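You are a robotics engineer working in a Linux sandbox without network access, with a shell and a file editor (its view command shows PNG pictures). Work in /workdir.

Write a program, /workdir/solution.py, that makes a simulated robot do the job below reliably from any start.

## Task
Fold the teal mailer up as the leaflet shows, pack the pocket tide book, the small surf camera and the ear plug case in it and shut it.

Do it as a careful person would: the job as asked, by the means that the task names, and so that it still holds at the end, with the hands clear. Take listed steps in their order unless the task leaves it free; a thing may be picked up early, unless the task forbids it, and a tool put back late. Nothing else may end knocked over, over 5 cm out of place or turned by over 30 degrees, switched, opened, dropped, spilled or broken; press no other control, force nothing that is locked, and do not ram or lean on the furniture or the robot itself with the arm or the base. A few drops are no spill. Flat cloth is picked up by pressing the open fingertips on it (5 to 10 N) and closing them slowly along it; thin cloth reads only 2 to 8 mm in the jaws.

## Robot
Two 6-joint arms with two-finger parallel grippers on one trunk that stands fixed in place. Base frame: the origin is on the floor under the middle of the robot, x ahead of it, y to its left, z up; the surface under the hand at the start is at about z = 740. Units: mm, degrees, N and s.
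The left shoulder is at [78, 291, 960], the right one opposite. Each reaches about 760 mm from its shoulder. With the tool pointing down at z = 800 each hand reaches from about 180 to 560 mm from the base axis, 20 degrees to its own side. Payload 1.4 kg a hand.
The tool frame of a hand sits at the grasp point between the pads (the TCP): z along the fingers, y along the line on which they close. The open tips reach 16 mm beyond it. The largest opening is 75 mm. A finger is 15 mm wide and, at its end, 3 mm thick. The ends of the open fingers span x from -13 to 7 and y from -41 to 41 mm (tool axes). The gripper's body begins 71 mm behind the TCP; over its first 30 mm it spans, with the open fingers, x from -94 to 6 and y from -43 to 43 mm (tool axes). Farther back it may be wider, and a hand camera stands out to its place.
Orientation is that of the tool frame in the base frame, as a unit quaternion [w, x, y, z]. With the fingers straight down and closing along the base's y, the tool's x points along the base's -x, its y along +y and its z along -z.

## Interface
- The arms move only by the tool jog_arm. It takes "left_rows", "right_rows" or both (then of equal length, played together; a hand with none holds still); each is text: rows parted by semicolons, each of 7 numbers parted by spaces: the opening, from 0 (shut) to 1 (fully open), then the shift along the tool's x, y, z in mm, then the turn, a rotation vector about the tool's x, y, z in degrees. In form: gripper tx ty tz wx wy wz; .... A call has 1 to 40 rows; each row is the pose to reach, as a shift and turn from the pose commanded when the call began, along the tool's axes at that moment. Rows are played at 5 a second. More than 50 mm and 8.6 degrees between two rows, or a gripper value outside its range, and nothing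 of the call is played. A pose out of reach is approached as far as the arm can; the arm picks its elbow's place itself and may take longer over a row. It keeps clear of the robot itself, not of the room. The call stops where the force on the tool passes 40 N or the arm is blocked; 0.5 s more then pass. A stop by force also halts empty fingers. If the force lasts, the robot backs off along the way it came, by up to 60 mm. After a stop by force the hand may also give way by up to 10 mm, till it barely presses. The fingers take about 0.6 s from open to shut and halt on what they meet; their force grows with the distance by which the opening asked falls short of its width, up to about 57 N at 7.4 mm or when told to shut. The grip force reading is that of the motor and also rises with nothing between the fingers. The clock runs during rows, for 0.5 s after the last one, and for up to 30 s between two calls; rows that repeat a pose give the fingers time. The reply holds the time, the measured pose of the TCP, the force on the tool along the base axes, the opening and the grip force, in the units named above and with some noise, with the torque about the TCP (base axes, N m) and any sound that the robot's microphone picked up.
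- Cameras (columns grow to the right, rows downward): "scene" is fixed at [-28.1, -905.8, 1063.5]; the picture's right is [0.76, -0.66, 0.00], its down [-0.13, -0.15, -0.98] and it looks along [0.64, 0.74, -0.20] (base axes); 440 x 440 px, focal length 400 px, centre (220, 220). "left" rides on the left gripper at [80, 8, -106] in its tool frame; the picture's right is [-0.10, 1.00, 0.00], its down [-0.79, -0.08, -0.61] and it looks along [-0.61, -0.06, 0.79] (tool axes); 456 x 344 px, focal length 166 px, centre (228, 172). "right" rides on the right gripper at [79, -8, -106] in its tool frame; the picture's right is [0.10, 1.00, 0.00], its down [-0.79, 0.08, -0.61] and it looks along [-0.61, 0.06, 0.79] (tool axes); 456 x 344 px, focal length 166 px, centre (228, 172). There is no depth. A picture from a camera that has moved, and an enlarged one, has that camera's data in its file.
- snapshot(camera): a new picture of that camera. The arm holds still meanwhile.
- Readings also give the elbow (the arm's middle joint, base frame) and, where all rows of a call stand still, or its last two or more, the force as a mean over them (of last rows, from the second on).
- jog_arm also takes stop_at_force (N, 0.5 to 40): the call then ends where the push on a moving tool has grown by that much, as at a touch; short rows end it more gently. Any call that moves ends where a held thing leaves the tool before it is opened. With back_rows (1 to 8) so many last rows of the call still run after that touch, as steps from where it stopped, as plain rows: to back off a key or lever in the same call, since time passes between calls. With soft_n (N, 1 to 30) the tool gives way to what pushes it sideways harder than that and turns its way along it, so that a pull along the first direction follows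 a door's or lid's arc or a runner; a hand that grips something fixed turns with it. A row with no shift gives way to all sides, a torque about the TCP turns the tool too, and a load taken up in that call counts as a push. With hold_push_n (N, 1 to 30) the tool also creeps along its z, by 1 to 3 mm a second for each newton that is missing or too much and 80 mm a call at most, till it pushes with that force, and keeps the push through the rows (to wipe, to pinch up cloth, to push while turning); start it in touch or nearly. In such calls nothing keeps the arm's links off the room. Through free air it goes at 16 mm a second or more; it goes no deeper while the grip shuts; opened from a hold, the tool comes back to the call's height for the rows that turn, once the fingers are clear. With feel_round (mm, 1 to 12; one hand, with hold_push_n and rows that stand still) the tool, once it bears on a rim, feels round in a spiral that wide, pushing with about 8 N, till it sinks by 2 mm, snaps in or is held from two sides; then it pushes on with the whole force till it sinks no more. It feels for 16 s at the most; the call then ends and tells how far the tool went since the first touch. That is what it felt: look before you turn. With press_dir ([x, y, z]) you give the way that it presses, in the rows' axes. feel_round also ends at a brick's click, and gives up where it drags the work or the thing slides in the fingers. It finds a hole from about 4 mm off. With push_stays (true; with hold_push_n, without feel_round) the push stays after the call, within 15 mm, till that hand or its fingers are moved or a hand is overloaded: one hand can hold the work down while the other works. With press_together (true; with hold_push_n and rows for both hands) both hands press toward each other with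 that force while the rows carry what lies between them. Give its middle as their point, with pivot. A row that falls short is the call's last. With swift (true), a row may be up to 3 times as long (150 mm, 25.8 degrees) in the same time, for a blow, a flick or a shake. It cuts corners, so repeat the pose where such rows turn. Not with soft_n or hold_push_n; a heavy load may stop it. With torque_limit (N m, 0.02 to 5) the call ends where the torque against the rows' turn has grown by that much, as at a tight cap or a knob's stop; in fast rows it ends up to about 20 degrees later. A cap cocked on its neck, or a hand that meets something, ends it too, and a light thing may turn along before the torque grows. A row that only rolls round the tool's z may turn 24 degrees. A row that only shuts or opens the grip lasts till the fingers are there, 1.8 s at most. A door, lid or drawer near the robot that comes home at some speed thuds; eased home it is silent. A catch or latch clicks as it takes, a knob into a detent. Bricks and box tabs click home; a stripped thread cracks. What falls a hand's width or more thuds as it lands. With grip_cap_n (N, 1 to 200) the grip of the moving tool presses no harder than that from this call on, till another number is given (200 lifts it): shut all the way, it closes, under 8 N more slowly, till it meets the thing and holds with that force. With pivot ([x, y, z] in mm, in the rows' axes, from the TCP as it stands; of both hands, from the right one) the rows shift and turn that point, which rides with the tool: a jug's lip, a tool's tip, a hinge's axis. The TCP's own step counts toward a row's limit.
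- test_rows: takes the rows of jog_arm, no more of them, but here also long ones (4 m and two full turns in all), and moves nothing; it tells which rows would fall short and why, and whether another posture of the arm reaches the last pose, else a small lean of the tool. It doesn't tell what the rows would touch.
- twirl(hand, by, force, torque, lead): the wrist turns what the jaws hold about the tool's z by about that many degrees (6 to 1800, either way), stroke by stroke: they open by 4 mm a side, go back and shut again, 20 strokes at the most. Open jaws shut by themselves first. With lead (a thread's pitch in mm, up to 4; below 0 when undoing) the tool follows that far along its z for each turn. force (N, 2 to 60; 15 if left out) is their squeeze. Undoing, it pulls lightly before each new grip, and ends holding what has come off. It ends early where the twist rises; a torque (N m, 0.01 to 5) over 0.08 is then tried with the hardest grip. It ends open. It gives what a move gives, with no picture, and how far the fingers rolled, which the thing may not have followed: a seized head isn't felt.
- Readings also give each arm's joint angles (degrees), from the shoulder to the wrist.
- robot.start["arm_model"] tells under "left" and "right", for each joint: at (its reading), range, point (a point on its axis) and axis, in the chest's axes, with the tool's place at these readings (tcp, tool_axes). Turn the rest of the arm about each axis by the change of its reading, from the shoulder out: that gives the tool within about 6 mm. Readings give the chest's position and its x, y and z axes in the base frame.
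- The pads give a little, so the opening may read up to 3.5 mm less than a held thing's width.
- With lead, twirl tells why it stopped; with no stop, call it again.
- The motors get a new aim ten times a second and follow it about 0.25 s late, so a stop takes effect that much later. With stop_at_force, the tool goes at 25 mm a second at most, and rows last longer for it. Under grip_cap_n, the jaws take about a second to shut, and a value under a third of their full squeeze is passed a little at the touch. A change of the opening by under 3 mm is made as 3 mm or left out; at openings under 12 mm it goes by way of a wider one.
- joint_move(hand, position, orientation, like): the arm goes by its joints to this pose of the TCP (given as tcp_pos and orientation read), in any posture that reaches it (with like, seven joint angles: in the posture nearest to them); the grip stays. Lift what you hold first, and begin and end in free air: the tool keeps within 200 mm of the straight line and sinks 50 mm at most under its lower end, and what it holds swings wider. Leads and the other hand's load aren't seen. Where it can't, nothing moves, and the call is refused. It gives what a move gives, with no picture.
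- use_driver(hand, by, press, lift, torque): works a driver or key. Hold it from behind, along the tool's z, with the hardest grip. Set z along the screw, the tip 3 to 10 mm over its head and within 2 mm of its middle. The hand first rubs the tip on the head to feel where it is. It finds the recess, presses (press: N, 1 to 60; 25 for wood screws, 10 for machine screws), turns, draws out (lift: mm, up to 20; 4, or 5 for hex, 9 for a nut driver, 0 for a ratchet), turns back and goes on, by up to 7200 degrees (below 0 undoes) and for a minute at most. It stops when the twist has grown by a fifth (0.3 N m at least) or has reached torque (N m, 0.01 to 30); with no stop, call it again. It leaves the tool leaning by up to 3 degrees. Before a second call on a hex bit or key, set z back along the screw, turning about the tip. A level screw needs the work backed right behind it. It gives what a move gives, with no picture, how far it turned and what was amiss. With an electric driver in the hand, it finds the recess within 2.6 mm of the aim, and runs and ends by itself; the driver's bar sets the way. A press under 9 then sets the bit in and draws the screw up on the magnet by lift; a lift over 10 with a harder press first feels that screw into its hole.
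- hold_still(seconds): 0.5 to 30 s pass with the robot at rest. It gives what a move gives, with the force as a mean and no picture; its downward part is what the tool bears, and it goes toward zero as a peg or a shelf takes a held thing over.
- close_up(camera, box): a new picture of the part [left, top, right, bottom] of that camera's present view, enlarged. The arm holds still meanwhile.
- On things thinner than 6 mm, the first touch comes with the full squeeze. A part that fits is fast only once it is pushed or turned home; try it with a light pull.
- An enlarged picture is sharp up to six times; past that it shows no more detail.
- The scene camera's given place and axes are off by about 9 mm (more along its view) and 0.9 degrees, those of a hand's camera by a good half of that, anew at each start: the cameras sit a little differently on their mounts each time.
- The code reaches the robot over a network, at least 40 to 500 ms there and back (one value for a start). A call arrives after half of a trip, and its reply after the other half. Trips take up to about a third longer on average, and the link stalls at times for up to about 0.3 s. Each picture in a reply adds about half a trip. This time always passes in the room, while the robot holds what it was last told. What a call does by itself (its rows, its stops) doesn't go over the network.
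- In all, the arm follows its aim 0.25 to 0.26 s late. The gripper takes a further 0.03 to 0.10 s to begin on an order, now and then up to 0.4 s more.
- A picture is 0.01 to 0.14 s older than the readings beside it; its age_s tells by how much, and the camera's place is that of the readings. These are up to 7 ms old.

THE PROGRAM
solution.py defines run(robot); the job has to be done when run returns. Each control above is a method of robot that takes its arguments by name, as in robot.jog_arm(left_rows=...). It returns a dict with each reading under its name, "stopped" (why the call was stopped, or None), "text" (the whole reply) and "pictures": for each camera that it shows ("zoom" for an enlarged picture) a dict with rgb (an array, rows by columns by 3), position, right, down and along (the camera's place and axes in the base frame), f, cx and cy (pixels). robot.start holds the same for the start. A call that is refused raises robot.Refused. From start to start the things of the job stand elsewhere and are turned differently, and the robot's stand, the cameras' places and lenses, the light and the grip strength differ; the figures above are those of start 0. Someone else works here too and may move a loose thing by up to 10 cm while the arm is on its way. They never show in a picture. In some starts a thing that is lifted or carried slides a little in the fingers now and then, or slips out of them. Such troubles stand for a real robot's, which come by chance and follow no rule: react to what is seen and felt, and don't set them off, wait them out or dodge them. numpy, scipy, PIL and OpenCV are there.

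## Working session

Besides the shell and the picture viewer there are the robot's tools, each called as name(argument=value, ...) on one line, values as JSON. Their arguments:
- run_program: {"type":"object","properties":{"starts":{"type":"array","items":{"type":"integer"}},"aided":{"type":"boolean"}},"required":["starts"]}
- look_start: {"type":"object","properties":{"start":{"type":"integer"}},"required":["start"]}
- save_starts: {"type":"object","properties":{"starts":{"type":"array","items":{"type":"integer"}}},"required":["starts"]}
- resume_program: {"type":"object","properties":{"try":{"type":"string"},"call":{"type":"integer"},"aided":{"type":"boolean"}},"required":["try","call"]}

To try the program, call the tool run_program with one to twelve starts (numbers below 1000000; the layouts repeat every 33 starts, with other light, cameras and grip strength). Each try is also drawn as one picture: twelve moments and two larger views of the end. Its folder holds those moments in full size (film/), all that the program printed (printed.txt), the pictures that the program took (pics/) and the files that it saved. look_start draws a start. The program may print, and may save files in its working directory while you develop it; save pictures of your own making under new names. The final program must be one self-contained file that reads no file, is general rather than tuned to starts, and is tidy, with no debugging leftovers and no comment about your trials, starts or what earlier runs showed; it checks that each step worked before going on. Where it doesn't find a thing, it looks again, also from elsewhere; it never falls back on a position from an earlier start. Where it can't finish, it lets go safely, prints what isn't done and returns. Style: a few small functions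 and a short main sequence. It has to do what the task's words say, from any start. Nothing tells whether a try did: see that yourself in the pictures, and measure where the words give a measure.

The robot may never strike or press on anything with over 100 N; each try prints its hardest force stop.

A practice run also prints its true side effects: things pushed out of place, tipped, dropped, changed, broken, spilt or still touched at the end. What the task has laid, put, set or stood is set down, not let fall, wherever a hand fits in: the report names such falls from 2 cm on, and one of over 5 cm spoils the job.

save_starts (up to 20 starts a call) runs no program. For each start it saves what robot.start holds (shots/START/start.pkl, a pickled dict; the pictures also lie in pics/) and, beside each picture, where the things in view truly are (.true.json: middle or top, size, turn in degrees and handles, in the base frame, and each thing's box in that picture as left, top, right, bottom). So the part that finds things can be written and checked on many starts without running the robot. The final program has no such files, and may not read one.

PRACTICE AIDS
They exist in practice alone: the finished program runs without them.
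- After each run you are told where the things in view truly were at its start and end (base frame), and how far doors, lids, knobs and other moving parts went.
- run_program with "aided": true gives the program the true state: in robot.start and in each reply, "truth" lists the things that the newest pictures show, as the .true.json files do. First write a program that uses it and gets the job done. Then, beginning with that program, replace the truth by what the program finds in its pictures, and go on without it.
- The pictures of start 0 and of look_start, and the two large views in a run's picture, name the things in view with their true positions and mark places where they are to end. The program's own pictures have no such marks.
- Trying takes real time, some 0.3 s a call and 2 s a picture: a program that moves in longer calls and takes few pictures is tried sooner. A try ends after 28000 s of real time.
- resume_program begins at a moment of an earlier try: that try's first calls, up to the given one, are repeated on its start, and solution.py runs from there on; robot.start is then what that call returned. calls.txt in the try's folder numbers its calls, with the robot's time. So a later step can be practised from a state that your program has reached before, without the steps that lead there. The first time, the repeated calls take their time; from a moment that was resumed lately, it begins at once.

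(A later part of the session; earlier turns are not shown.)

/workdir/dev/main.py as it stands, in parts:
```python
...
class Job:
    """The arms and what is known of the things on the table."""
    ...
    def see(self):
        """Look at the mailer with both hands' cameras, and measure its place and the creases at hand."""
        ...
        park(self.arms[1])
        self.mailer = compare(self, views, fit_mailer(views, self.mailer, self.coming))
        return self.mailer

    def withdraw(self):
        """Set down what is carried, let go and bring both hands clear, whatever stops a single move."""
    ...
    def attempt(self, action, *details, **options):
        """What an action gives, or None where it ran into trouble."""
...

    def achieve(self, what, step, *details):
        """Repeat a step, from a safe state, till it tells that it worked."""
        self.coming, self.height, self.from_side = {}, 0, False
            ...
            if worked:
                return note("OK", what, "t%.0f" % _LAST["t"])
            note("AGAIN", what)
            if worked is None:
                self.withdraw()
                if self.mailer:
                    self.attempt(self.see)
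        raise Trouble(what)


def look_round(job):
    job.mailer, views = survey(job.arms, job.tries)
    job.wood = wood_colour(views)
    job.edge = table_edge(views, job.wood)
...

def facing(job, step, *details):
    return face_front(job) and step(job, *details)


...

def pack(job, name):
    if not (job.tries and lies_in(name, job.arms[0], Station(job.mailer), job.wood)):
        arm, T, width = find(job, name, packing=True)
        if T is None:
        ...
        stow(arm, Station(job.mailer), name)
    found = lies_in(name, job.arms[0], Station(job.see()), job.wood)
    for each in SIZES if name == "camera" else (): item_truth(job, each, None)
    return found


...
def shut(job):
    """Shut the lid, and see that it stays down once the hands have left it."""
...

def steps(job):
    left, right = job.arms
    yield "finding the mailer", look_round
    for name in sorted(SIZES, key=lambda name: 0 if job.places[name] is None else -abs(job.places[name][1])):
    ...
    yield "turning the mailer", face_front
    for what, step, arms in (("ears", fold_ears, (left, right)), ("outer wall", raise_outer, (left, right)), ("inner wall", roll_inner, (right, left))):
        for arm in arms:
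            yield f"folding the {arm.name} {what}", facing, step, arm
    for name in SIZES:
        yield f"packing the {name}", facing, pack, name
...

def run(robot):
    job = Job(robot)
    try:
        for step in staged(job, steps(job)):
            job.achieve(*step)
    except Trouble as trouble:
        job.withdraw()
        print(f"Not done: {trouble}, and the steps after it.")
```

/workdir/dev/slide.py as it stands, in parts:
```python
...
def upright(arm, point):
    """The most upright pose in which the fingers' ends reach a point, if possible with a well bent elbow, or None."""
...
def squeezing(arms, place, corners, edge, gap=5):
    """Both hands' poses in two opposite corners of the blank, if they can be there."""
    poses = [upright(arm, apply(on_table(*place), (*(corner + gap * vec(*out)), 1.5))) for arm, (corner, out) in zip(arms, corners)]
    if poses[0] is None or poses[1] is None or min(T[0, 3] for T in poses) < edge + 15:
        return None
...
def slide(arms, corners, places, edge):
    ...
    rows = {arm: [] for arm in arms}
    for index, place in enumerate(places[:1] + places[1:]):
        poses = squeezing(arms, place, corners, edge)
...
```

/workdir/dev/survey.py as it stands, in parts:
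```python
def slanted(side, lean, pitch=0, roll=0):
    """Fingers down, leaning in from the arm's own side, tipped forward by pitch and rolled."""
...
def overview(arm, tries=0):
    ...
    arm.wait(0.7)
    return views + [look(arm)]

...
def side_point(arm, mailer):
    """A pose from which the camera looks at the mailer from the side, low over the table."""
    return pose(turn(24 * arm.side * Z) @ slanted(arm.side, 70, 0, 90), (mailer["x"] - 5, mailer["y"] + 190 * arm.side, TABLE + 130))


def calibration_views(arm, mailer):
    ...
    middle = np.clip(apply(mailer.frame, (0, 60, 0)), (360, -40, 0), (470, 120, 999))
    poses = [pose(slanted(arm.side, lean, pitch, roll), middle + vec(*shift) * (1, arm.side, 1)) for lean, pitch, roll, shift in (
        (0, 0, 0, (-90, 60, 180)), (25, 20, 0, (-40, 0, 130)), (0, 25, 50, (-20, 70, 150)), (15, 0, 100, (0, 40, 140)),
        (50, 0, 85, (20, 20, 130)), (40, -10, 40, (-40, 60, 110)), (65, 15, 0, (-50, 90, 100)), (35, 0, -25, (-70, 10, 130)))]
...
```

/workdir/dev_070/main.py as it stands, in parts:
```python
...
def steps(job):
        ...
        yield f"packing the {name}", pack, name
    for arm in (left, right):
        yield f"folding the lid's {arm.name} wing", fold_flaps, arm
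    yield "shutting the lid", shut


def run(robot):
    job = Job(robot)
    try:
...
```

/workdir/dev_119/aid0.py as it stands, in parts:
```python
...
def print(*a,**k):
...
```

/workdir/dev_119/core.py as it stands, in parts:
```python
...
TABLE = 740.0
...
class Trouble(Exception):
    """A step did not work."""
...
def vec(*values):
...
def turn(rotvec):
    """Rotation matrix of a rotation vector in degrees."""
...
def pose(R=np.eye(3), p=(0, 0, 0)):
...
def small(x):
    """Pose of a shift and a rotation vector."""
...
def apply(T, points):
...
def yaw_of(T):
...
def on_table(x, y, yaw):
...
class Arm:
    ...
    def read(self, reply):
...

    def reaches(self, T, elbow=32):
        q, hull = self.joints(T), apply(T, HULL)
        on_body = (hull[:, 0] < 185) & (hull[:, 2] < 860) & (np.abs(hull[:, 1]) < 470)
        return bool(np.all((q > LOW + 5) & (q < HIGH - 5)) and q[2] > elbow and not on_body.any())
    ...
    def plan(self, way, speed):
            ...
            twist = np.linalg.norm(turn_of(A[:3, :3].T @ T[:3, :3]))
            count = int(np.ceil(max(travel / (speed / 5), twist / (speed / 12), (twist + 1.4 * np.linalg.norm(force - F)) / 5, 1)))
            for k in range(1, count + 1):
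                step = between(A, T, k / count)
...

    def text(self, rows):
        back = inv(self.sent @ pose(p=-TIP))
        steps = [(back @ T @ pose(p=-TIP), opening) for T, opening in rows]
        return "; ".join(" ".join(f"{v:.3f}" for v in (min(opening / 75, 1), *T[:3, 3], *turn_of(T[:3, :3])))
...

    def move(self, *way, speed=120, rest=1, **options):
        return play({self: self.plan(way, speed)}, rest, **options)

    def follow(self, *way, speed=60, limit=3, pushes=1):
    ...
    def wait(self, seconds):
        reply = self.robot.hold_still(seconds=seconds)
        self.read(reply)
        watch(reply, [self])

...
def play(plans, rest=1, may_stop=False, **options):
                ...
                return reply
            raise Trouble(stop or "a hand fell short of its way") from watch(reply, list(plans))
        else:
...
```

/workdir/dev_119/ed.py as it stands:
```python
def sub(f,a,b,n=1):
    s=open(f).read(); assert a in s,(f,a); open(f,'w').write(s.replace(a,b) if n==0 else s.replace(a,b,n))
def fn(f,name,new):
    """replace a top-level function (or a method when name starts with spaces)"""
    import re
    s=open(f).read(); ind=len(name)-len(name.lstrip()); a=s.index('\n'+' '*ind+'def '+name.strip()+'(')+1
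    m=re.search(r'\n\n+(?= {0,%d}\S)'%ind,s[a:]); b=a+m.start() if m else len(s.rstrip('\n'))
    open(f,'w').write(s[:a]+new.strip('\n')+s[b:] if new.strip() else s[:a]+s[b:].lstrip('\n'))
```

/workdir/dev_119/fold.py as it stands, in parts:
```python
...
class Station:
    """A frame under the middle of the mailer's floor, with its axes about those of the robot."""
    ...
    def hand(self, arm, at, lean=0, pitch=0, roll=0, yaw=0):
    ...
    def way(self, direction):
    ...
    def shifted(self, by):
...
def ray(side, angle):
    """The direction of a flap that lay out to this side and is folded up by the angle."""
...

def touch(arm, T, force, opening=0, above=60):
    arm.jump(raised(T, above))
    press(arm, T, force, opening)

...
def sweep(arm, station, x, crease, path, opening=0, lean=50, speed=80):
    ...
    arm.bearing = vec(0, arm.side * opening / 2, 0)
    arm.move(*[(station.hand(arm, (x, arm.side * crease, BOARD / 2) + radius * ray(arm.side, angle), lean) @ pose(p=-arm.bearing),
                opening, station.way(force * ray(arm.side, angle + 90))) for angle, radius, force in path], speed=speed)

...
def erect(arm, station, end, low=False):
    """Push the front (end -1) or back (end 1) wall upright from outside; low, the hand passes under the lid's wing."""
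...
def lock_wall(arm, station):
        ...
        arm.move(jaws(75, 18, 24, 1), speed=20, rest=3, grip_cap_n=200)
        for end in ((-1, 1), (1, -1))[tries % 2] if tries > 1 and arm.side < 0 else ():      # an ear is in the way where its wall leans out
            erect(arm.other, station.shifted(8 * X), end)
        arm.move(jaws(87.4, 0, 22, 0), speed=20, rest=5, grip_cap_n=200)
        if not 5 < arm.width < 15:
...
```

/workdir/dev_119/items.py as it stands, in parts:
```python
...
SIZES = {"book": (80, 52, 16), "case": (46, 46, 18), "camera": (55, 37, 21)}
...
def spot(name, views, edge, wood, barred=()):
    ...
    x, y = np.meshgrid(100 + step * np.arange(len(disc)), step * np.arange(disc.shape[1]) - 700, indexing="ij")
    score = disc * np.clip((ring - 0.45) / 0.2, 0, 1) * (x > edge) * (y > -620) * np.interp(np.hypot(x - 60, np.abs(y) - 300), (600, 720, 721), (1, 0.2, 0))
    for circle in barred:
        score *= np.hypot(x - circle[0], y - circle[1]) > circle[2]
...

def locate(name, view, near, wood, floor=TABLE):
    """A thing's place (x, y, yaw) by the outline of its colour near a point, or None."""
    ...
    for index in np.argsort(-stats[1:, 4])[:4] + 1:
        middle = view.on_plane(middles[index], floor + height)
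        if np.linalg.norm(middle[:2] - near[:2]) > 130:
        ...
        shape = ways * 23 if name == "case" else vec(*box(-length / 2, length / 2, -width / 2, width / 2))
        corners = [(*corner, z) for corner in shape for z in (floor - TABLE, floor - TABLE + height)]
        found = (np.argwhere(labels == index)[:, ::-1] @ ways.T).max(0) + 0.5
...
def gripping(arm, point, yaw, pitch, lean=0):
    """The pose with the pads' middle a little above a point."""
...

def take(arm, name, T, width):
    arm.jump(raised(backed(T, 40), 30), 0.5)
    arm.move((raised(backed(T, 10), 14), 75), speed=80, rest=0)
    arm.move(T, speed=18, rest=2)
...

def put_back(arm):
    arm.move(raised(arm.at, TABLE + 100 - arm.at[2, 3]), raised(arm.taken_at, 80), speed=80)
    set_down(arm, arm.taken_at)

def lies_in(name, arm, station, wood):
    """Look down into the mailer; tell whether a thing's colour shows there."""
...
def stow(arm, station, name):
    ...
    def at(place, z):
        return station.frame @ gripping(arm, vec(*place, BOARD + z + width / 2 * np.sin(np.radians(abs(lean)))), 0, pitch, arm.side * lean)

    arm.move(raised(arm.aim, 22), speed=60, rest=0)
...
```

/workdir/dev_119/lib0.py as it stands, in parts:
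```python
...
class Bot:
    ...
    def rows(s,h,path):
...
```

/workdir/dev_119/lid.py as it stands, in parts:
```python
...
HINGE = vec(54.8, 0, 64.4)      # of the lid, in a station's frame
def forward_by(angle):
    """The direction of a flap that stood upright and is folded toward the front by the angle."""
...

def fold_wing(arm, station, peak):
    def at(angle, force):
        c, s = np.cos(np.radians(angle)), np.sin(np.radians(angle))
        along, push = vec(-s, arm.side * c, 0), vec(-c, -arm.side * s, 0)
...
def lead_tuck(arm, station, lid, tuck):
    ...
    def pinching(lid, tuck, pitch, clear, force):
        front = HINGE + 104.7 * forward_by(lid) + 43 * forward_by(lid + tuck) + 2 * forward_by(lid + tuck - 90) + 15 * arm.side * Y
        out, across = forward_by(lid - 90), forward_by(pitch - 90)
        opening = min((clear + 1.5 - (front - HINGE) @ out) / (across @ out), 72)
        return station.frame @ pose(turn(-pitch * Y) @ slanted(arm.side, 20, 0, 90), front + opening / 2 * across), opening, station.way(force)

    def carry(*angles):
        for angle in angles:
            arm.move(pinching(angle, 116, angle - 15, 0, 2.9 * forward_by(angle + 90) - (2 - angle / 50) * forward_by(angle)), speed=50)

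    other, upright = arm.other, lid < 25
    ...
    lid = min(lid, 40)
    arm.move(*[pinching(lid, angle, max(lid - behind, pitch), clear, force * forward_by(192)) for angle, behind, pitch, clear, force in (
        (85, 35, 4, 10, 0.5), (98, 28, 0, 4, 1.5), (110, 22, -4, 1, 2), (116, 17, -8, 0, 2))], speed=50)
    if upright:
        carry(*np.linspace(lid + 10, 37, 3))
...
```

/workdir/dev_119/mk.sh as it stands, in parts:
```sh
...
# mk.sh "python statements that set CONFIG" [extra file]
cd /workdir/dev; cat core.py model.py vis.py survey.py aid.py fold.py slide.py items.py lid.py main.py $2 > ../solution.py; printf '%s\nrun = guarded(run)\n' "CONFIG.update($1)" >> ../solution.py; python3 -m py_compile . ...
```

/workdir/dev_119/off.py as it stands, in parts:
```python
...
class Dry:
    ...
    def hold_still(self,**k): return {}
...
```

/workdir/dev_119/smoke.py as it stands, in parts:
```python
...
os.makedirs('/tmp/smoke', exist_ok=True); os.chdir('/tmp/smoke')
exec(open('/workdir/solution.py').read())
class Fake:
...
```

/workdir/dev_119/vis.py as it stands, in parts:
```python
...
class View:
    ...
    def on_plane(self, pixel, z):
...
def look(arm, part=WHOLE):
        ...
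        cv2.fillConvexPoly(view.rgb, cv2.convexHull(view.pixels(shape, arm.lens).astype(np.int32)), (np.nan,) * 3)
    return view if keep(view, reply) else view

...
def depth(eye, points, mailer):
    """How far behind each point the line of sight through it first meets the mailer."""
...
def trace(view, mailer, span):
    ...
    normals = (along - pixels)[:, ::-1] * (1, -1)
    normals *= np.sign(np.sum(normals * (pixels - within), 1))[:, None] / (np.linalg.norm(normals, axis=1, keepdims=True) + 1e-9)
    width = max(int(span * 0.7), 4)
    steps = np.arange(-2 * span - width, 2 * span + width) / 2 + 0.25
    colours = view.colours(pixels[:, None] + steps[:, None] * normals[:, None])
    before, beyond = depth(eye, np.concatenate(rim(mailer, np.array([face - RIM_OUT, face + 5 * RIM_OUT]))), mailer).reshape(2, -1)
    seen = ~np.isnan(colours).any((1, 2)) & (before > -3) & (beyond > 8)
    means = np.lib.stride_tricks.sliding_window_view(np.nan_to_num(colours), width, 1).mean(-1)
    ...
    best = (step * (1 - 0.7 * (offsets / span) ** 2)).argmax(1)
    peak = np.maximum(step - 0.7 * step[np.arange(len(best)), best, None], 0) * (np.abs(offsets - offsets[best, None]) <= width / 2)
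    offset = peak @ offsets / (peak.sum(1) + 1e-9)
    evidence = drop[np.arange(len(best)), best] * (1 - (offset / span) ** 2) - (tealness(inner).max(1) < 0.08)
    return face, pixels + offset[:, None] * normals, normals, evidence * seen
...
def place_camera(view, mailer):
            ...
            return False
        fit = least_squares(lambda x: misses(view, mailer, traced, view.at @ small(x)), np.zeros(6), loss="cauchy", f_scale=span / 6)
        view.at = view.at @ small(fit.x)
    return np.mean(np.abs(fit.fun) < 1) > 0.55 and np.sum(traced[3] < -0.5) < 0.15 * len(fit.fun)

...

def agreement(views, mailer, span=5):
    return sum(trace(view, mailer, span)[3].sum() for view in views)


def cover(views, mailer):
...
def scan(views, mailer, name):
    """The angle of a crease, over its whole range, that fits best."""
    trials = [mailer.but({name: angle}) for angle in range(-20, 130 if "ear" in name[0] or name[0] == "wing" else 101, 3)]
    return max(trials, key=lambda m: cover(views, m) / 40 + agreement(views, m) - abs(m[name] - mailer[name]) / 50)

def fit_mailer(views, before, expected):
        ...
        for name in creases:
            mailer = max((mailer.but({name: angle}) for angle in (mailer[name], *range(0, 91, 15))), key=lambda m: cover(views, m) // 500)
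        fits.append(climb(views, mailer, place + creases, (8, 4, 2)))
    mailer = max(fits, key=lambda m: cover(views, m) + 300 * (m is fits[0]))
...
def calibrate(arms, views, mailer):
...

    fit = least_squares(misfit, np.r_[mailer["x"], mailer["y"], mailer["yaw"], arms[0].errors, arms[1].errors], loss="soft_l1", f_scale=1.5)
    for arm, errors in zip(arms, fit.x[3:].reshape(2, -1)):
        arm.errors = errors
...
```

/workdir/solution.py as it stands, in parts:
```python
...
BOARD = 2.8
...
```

```bash
cd /workdir/dev; cp -r /workdir/dev /workdir/dev_120 2>/dev/null; python3 - <<'E'
from ed import *
sub('core.py','''            count = int(np.ceil(max(travel / (speed / 5), twist / (speed / 12), (twist + 1.4 * np.linalg.norm(force - F)) / 5, 1)))
''','''            strain = twist + 1.4 * np.linalg.norm(force - F)
            count = int(np.ceil(max(travel / (speed / 5), twist / (speed / 12), strain / 5, 1)))
''')
sub('core.py','''    def text(self, rows):
''','''    def text(self, rows):
        """Rows in the form that jog_arm takes."""
''')
sub('core.py','''    def move(self, *way, speed=120, rest=1, **options):
''','''    def move(self, *way, speed=120, rest=1, **options):
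        """Go along way points, each a pose or (pose, opening, force), and rest there for so many rows."""
''')
sub('core.py','''    def reaches(self, T, elbow=32):
''','''    def reaches(self, T, elbow=32):
        """Whether the joints allow the pose, with the hand clear of the robot's body."""
''')
sub('vis.py','''    normals *= np.sign(np.sum(normals * (pixels - within), 1))[:, None] / (np.linalg.norm(normals, axis=1, keepdims=True) + 1e-9)
''','''    normals *= (np.sign(np.sum(normals * (pixels - within), 1)) / (np.linalg.norm(normals, axis=1) + 1e-9))[:, None]
''')
sub('vis.py','''    before, beyond = depth(eye, np.concatenate(rim(mailer, np.array([face - RIM_OUT, face + 5 * RIM_OUT]))), mailer).reshape(2, -1)
''','''    either_side = np.concatenate(rim(mailer, np.array([face - RIM_OUT, face + 5 * RIM_OUT])))
    before, beyond = depth(eye, either_side, mailer).reshape(2, -1)
''')
sub('vis.py','''    peak = np.maximum(step - 0.7 * step[np.arange(len(best)), best, None], 0) * (np.abs(offsets - offsets[best, None]) <= width / 2)
''','''    peak = np.maximum(step - 0.7 * step[np.arange(len(best)), best, None], 0)
    peak = peak * (np.abs(offsets - offsets[best, None]) <= width / 2)
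''')
sub('vis.py','''view.at @ small(x)), np.zeros(6), loss="cauchy", f_scale=span / 6)
''','''view.at @ small(x)), np.zeros(6),
                            loss="cauchy", f_scale=span / 6)
''')
sub('vis.py','''            mailer = max((mailer.but({name: angle}) for angle in (mailer[name], *range(0, 91, 15))), key=lambda m: cover(views, m) // 500)
''','''            choices = [mailer.but({name: angle}) for angle in (mailer[name], *range(0, 91, 15))]
            mailer = max(choices, key=lambda m: cover(views, m) // 500)
''')
sub('vis.py','''    trials = [mailer.but({name: angle}) for angle in range(-20, 130 if "ear" in name[0] or name[0] == "wing" else 101, 3)]
    return max(trials, key''','''    choices = [mailer.but({name: angle}) for angle in range(-20, 130 if "ear" in name[0] or name[0] == "wing" else 101, 3)]
    return max(choices, key''')
sub('vis.py','''    fit = least_squares(misfit, np.r_[mailer["x"], mailer["y"], mailer["yaw"], arms[0].errors, arms[1].errors], loss="soft_l1", f_scale=1.5)
''','''    start = np.r_[mailer["x"], mailer["y"], mailer["yaw"], arms[0].errors, arms[1].errors]
    fit = least_squares(misfit, start, loss="soft_l1", f_scale=1.5)
''')
sub('vis.py','''def agreement(views, mailer, span=5):
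''','''def agreement(views, mailer, span=5):
    """How much of the mailer's edges lies on borders of teal."""
''')
sub('survey.py','''    return pose(turn(24 * arm.side * Z) @ slanted(arm.side, 70, 0, 90), (mailer["x"] - 5, mailer["y"] + 190 * arm.side, TABLE + 130))
''','''    R = turn(24 * arm.side * Z) @ slanted(arm.side, 70, 0, 90)
    return pose(R, (mailer["x"] - 5, mailer["y"] + 190 * arm.side, TABLE + 130))
''')
sub('survey.py','''    poses = [pose(slanted(arm.side, lean, pitch, roll), middle + vec(*shift) * (1, arm.side, 1)) for lean, pitch, roll, shift in (
''','''    poses = [pose(slanted(arm.side, *slant), middle + vec(*shift) * (1, arm.side, 1)) for *slant, shift in (
''')
sub('survey.py','def slanted(','''

# ---------------------------------------------------------------- surveying

def slanted(''')
sub('fold.py','''    arm.move(*[(station.hand(arm, (x, arm.side * crease, BOARD / 2) + radius * ray(arm.side, angle), lean) @ pose(p=-arm.bearing),
''','''    hinge = vec(x, arm.side * crease, BOARD / 2)
    arm.move(*[(station.hand(arm, hinge + radius * ray(arm.side, angle), lean) @ pose(p=-arm.bearing),
''')
sub('fold.py','''        for end in ((-1, 1), (1, -1))[tries % 2] if tries > 1 and arm.side < 0 else ():      # an ear is in the way where its wall leans out
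            erect(arm.other, station.shifted(8 * X), end)
''','''        if tries > 1 and arm.side < 0:      # an ear is in the way where its wall leans out
            for end in (1, -1) if tries % 2 else (-1, 1):
                erect(arm.other, station.shifted(8 * X), end)
''')
sub('fold.py','''def touch(arm, T, force, opening=0, above=60):
''','''def touch(arm, T, force, opening=0, above=60):
    """Go above a place and press on it."""
''')
sub('slide.py','''    poses = [upright(arm, apply(on_table(*place), (*(corner + gap * vec(*out)), 1.5))) for arm, (corner, out) in zip(arms, corners)]
''','''    points = apply(on_table(*place), [(*(corner + gap * vec(*out)), 1.5) for corner, out in corners])
    poses = [upright(arm, point) for arm, point in zip(arms, points)]
''')
sub('slide.py','enumerate(places[:1] + places[1:])','enumerate(places)')
sub('items.py','''    score = disc * np.clip((ring - 0.45) / 0.2, 0, 1) * (x > edge) * (y > -620) * np.interp(np.hypot(x - 60, np.abs(y) - 300), (600, 720, 721), (1, 0.2, 0))
''','''    in_reach = (x > edge) * (y > -620) * np.interp(np.hypot(x - 60, np.abs(y) - 300), (600, 720, 721), (1, 0.2, 0))
    score = disc * np.clip((ring - 0.45) / 0.2, 0, 1) * in_reach
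''')
sub('items.py','''        return station.frame @ gripping(arm, vec(*place, BOARD + z + width / 2 * np.sin(np.radians(abs(lean)))), 0, pitch, arm.side * lean)
''','''        z += BOARD + width / 2 * np.sin(np.radians(abs(lean)))
        return station.frame @ gripping(arm, vec(*place, z), 0, pitch, arm.side * lean)
''')
sub('items.py','''def take(arm, name, T, width):
''','''def take(arm, name, T, width):
    """Close the jaws on a thing, make sure by its width that they have it, and lift it."""
''')
sub('items.py','''def put_back(arm):
''','''def put_back(arm):
    """Set the held thing down where it was picked up."""
''')
sub('items.py','def locate(name, view, near, wood, floor=TABLE):','def locate(name, view, near, wood):')
sub('items.py','view.on_plane(middles[index], floor + height)','view.on_plane(middles[index], TABLE + height)')
sub('items.py','for z in (floor - TABLE, floor - TABLE + height)]','for z in (0, height)]')
sub('lid.py','''        front = HINGE + 104.7 * forward_by(lid) + 43 * forward_by(lid + tuck) + 2 * forward_by(lid + tuck - 90) + 15 * arm.side * Y
''','''        crease = HINGE + 104.7 * forward_by(lid) + 15 * arm.side * Y
        front = crease + 43 * forward_by(lid + tuck) + 2 * forward_by(lid + tuck - 90)
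''')
sub('lid.py','''        return station.frame @ pose(turn(-pitch * Y) @ slanted(arm.side, 20, 0, 90), front + opening / 2 * across), opening, station.way(force)
''','''        T = pose(turn(-pitch * Y) @ slanted(arm.side, 20, 0, 90), front + opening / 2 * across)
        return station.frame @ T, opening, station.way(force)
''')
sub('lid.py','''            arm.move(pinching(angle, 116, angle - 15, 0, 2.9 * forward_by(angle + 90) - (2 - angle / 50) * forward_by(angle)), speed=50)
''','''            force = 2.9 * forward_by(angle + 90) - (2 - angle / 50) * forward_by(angle)
            arm.move(pinching(angle, 116, angle - 15, 0, force), speed=50)
''')
sub('lid.py','''    arm.move(*[pinching(lid, angle, max(lid - behind, pitch), clear, force * forward_by(192)) for angle, behind, pitch, clear, force in (
        (85, 35, 4, 10, 0.5), (98, 28, 0, 4, 1.5), (110, 22, -4, 1, 2), (116, 17, -8, 0, 2))], speed=50)
''','''    closing = (85, 35, 4, 10, 0.5), (98, 28, 0, 4, 1.5), (110, 22, -4, 1, 2), (116, 17, -8, 0, 2)
    arm.move(*[pinching(lid, angle, max(lid - behind, pitch), clear, force * forward_by(192))
               for angle, behind, pitch, clear, force in closing], speed=50)
''')
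sub('lid.py','''def fold_wing(arm, station, peak):
''','''def fold_wing(arm, station, peak):
    """Push a wing of the upright lid in, far enough past square that it stays."""
''')
sub('main.py','''    for what, step, arms in (("ears", fold_ears, (left, right)), ("outer wall", raise_outer, (left, right)), ("inner wall", roll_inner, (right, left))):
        for arm in arms:
            yield f"folding the {arm.name} {what}", facing, step, arm
''','''    for arm in (left, right):
        yield f"folding the {arm.name} ears", facing, fold_ears, arm
    for arm in (left, right):
        yield f"raising the {arm.name} outer wall", facing, raise_outer, arm
    for arm in (right, left):
        yield f"locking the {arm.name} inner wall", facing, roll_inner, arm
''')
sub('main.py','''def steps(job):
''','''def steps(job):
    """The leaflet's steps in their order: each one's name, function and details."""
''')
sub('main.py','''def facing(job, step, *details):
''','''def facing(job, step, *details):
    """A step that needs the mailer in its working place."""
''')
sub('main.py','''def look_round(job):
''','''def look_round(job):
    """Find the blank, the table's edge and, roughly, the things to pack."""
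''')
sub('main.py','''def pack(job, name):
''','''def pack(job, name):
    """Put a thing into the mailer, and see that it lies there."""
''')
sub('main.py','''    def achieve(self, what, step, *details):
        """Repeat a step, from a safe state, till it tells that it worked."""''','''    def achieve(self, what, step, *details):
        """Repeat a step, from a safe state, till it tells that it worked; tell whether it did."""''')
sub('main.py','''                return note("OK", what, "t%.0f" % _LAST["t"])
            note("AGAIN", what)
''','''                note("OK", what, "t%.0f" % _LAST["t"])
                return True
            note("AGAIN", what)
''')
sub('main.py','''                    self.attempt(self.see)
        raise Trouble(what)
''','''                    self.attempt(self.see)
        return False
''')
fn('main.py','run','''
def run(robot):
    job = Job(robot)
    to_do = staged(job, steps(job))
    for step in to_do:
        if not job.achieve(*step):
            job.withdraw()
            print("Not done:", "; ".join(name for name, *_ in [step, *to_do]))
            return
    print("The mailer is folded, packed and shut.")
''')
E
cat > fin.py <<'E'
"""builds the final, hook-free solution.py"""
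import re,ast,sys
parts=[open('/workdir/dev/%s.py'%n).read().strip('\n') for n in 'core model vis survey fold slide items lid main'.split()]
s='\n\n\n'.join(parts)+'\n'
def sub(a,b):
    global s
    assert s.count(a)==1,a
    s=s.replace(a,b)
sub('''        reply = self.robot.hold_still(seconds=seconds)
        self.read(reply)
''','''        self.read(self.robot.hold_still(seconds=seconds))
''')
sub(' from watch(reply, list(plans))','')
sub('return view if keep(view, reply) else view','return view')
sub('compare(self, views, fit_mailer(views, self.mailer, self.coming))','fit_mailer(views, self.mailer, self.coming)')
sub('staged(job, steps(job))','steps(job)')
s,n=re.subn(r'note\("TROUBLE".*','print("Trouble:", trouble)',s); assert n==1
sub('note("AGAIN", what)','print(f"Step not achieved at attempt {self.tries + 1}: {what}")')
sub('''    found = lies_in(name, job.arms[0], Station(job.see()), job.wood)
    for each in SIZES if name == "camera" else (): item_truth(job, each, None)
    return found
''','''    return lies_in(name, job.arms[0], Station(job.see()), job.wood)
''')
s=re.sub(r'^ +(note|watch|surveyed|item_truth)\(.*\n','',s,flags=re.M)
s='''"""Fold the teal mailer up, pack the tide book, the ear plug case and the surf camera in it, and shut it.

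The hand cameras find the flat blank, whose known shape also serves to calibrate both arms. One hand then holds the
mailer down while the other bends each crease past square, since the card springs back. After each step a model of
the mailer is fitted to new pictures, and the step is repeated till its folds measure as they should.
"""
'''+s
s=re.sub(r'\n{4,}','\n\n\n',s)
tree=ast.parse(s)
import builtins
defined=set(dir(builtins)); used={}
for node in ast.walk(tree):
    if isinstance(node,(ast.FunctionDef,ast.ClassDef)): defined.add(node.name)
    elif isinstance(node,ast.arg): defined.add(node.arg)
    elif isinstance(node,ast.alias): defined.add(node.asname or node.name)
    elif isinstance(node,ast.ExceptHandler) and node.name: defined.add(node.name)
    elif isinstance(node,ast.Name):
        if isinstance(node.ctx,ast.Store): defined.add(node.id)
        else: used[node.id]=1
    elif isinstance(node,ast.Attribute) and isinstance(node.ctx,ast.Load): used.setdefault('.'+node.attr,1)
print('undefined',[n for n in used if n[0]!='.' and n not in defined])
print('unused',[n for n in defined-set(dir(builtins)) if n not in used and '.'+n not in used])
print(len(s.split('\n')),'lines, longest',max(map(len,s.split('\n'))))
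open(sys.argv[1] if len(sys.argv)>1 else '/workdir/solution.py','w').write(s)
E
python3 fin.py; grep -n -i -E "note|watch|truth|_LAST|open\(|pickle|debug|trial|start [0-9]|run [0-9]" ../solution.py; grep -n "#" ../solution.py | cut -c1-170
```

```text
undefined []
unused ['yaw_of', 'run', '__init__', '__getitem__', '_']
1628 lines, longest 128
1319:        """Note which creases the step at hand changes, to what, and how to look at them; give the frame to work in."""
18:TIP = np.array([2.0, 0.0, 16.0])                      # middle of the fingers' ends, tool frame
21:STIFFNESS = np.array([80, 80, 80, 10, 10, 10.0])      # N m / rad
22:FRICTION = np.array([0.27, 0.95, 0.55, 0.45, 0.6, 0.45])  # degrees by which a moving joint trails
24:                + [(100, y, z) for y in (-25, 25) for z in (-105, -150)])  # corners of the hand and its camera
31:# ---------------------------------------------------------------- geometry
114:# ---------------------------------------------------------------- arms
121:        self.errors = np.zeros(18)          # joint offsets, base shift and turn, camera turn, hand shift
122:        self.stated = self.lens = None      # the camera's pose in the frame of the fingers' ends, as told and as found
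123:        self.clicks = 0                     # how many were heard so far
128:        self.taken_at = None                # where the thing in the jaws was picked up
129:        self.bearing = np.zeros(3)          # where on the hand the force acts
239:            if q[2] > 60 or self.at[2, 3] < TABLE + 70:     # else it was the friction of a stretched arm, read as a force
268:        if "left the tool" in stop and first.taken_at is None:      # the card sprang out of the jaws: go on from there
295:# ---------------------------------------------------------------- the mailer
384:# ---------------------------------------------------------------- seeing
386:WHOLE, UPPER = (0, 0, 456, 344), (114, 0, 342, 172)     # parts of a hand camera's view; the upper is free of the hand
639:# ---------------------------------------------------------------- surveying
730:# ---------------------------------------------------------------- folding
853:    arm.move((arm.aim, 0, down))        # from here on the push itself holds the mailer down
891:    if np.linalg.norm((arm.at - arm.aim)[:3, 3]) < 11:      # else the finger is caught, and would overturn the wall
957:        if tries > 1 and arm.side < 0:      # an ear is in the way where its wall leans out
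973:# ---------------------------------------------------------------- sliding the flat blank
975:# pairs of opposite inner corners, each with its way out, and the sense of turning that the pair drives best
1044:# ---------------------------------------------------------------- the things to pack
1047:# width in the jaws, the hand's pitch and lean, and where it goes down in the mailer and is slid to
1135:    clear = raised(T, max(arm.at[2, 3] - T[2, 3], 0) + 2)      # of the table, should the fingers have met it
1191:# ---------------------------------------------------------------- the lid
1193:HINGE = vec(54.8, 0, 64.4)      # of the lid, in a station's frame
1308:# ---------------------------------------------------------------- the job
1392:    mailer = vec(job.mailer["x"], job.mailer["y"], 175 if job.mailer["back"] > 45 else 0)       # the hand would hit it
1542:            hold_floor(arm.other, station)      # a loose wall clings to the jaws
```

```bash
cd /workdir/dev; python3 - <<'E'
from ed import *
fn('core.py','yaw_of','')
s=open('aid.py').read(); open('aid.py','w').write('def yaw_of(T): return np.degrees(np.arctan2(T[1, 0], T[0, 0]))\n'+s)
E
python3 fin.py; sed -n 95,112p ../solution.py; tail -45 ../solution.py; python3 -c "
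import sys; sys.path.insert(0,'/workdir'); import solution"; cp ../solution.py ../final_121.py
```

```text
undefined []
unused ['_', '__getitem__', 'run', '__init__']
1624 lines, longest 128
    r, z = np.hypot(w[0], w[1]) - 20 + 74 * np.sin(pitch), w[2] + 74 * np.cos(pitch)
    span, upper, fore = np.hypot(r, z), 264, np.hypot(245, 60)
    if not 100 < span < upper + fore:
        return np.full(6, np.nan)
    shoulder = np.arctan2(r, z) - np.arccos((upper ** 2 + span ** 2 - fore ** 2) / (2 * upper * span))
    elbow = np.pi - np.arccos((upper ** 2 + fore ** 2 - span ** 2) / (2 * upper * fore)) + np.arctan2(60, 245)
    return np.degrees([-side * swing, shoulder, elbow, pitch - shoulder - elbow + np.pi,
                       side * tilt + np.pi / 2, side * roll])


def between(A, B, share):
    R = A[:3, :3] @ turn(share * turn_of(A[:3, :3].T @ B[:3, :3]))
    return pose(R, A[:3, 3] + share * (B[:3, 3] - A[:3, 3]))


# ---------------------------------------------------------------- arms

class Arm:
    return job.see()[wing] >= job.enough(86)


def shut(job):
    """Shut the lid, and see that it stays down once the hands have left it."""
    home = shut_lid(job.arms[1], job.expect({"lid": 90, "tuck": 90}, from_side=True), job.mailer["lid"], job.mailer["tuck"])
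    mailer = job.see()
    ajar, down = (cover(job.views, mailer.but({"lid": lid, "tuck": 180 - lid})) for lid in (82, 90))
    return home and mailer["lid"] > 86 and ajar < down + 200


def steps(job):
    """The leaflet's steps in their order: each one's name, function and details."""
    left, right = job.arms
    yield "finding the mailer", look_round
    for name in sorted(SIZES, key=lambda name: 0 if job.places[name] is None else -abs(job.places[name][1])):
        yield f"setting the {name} aside", set_aside, name
    yield "placing the blank", bring_blank
    yield "loosening the front wall", loosen_front
    yield "raising the back wall", raise_back
    yield "raising the front wall", raise_front
    yield "turning the mailer", face_front
    for arm in (left, right):
        yield f"folding the {arm.name} ears", facing, fold_ears, arm
    for arm in (left, right):
        yield f"raising the {arm.name} outer wall", facing, raise_outer, arm
    for arm in (right, left):
        yield f"locking the {arm.name} inner wall", facing, roll_inner, arm
    for name in SIZES:
        yield f"packing the {name}", facing, pack, name
    yield "folding the tuck flap", facing, bend_tuck
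    for arm in (right, left):
        yield f"folding the lid's {arm.name} wing", facing, bend_wing, arm
    yield "shutting the lid", shut


def run(robot):
    job = Job(robot)
    to_do = steps(job)
    for step in to_do:
        if not job.achieve(*step):
            job.withdraw()
            print("Not done:", "; ".join(name for name, *_ in [step, *to_do]))
            return
    print("The mailer is folded, packed and shut.")
```

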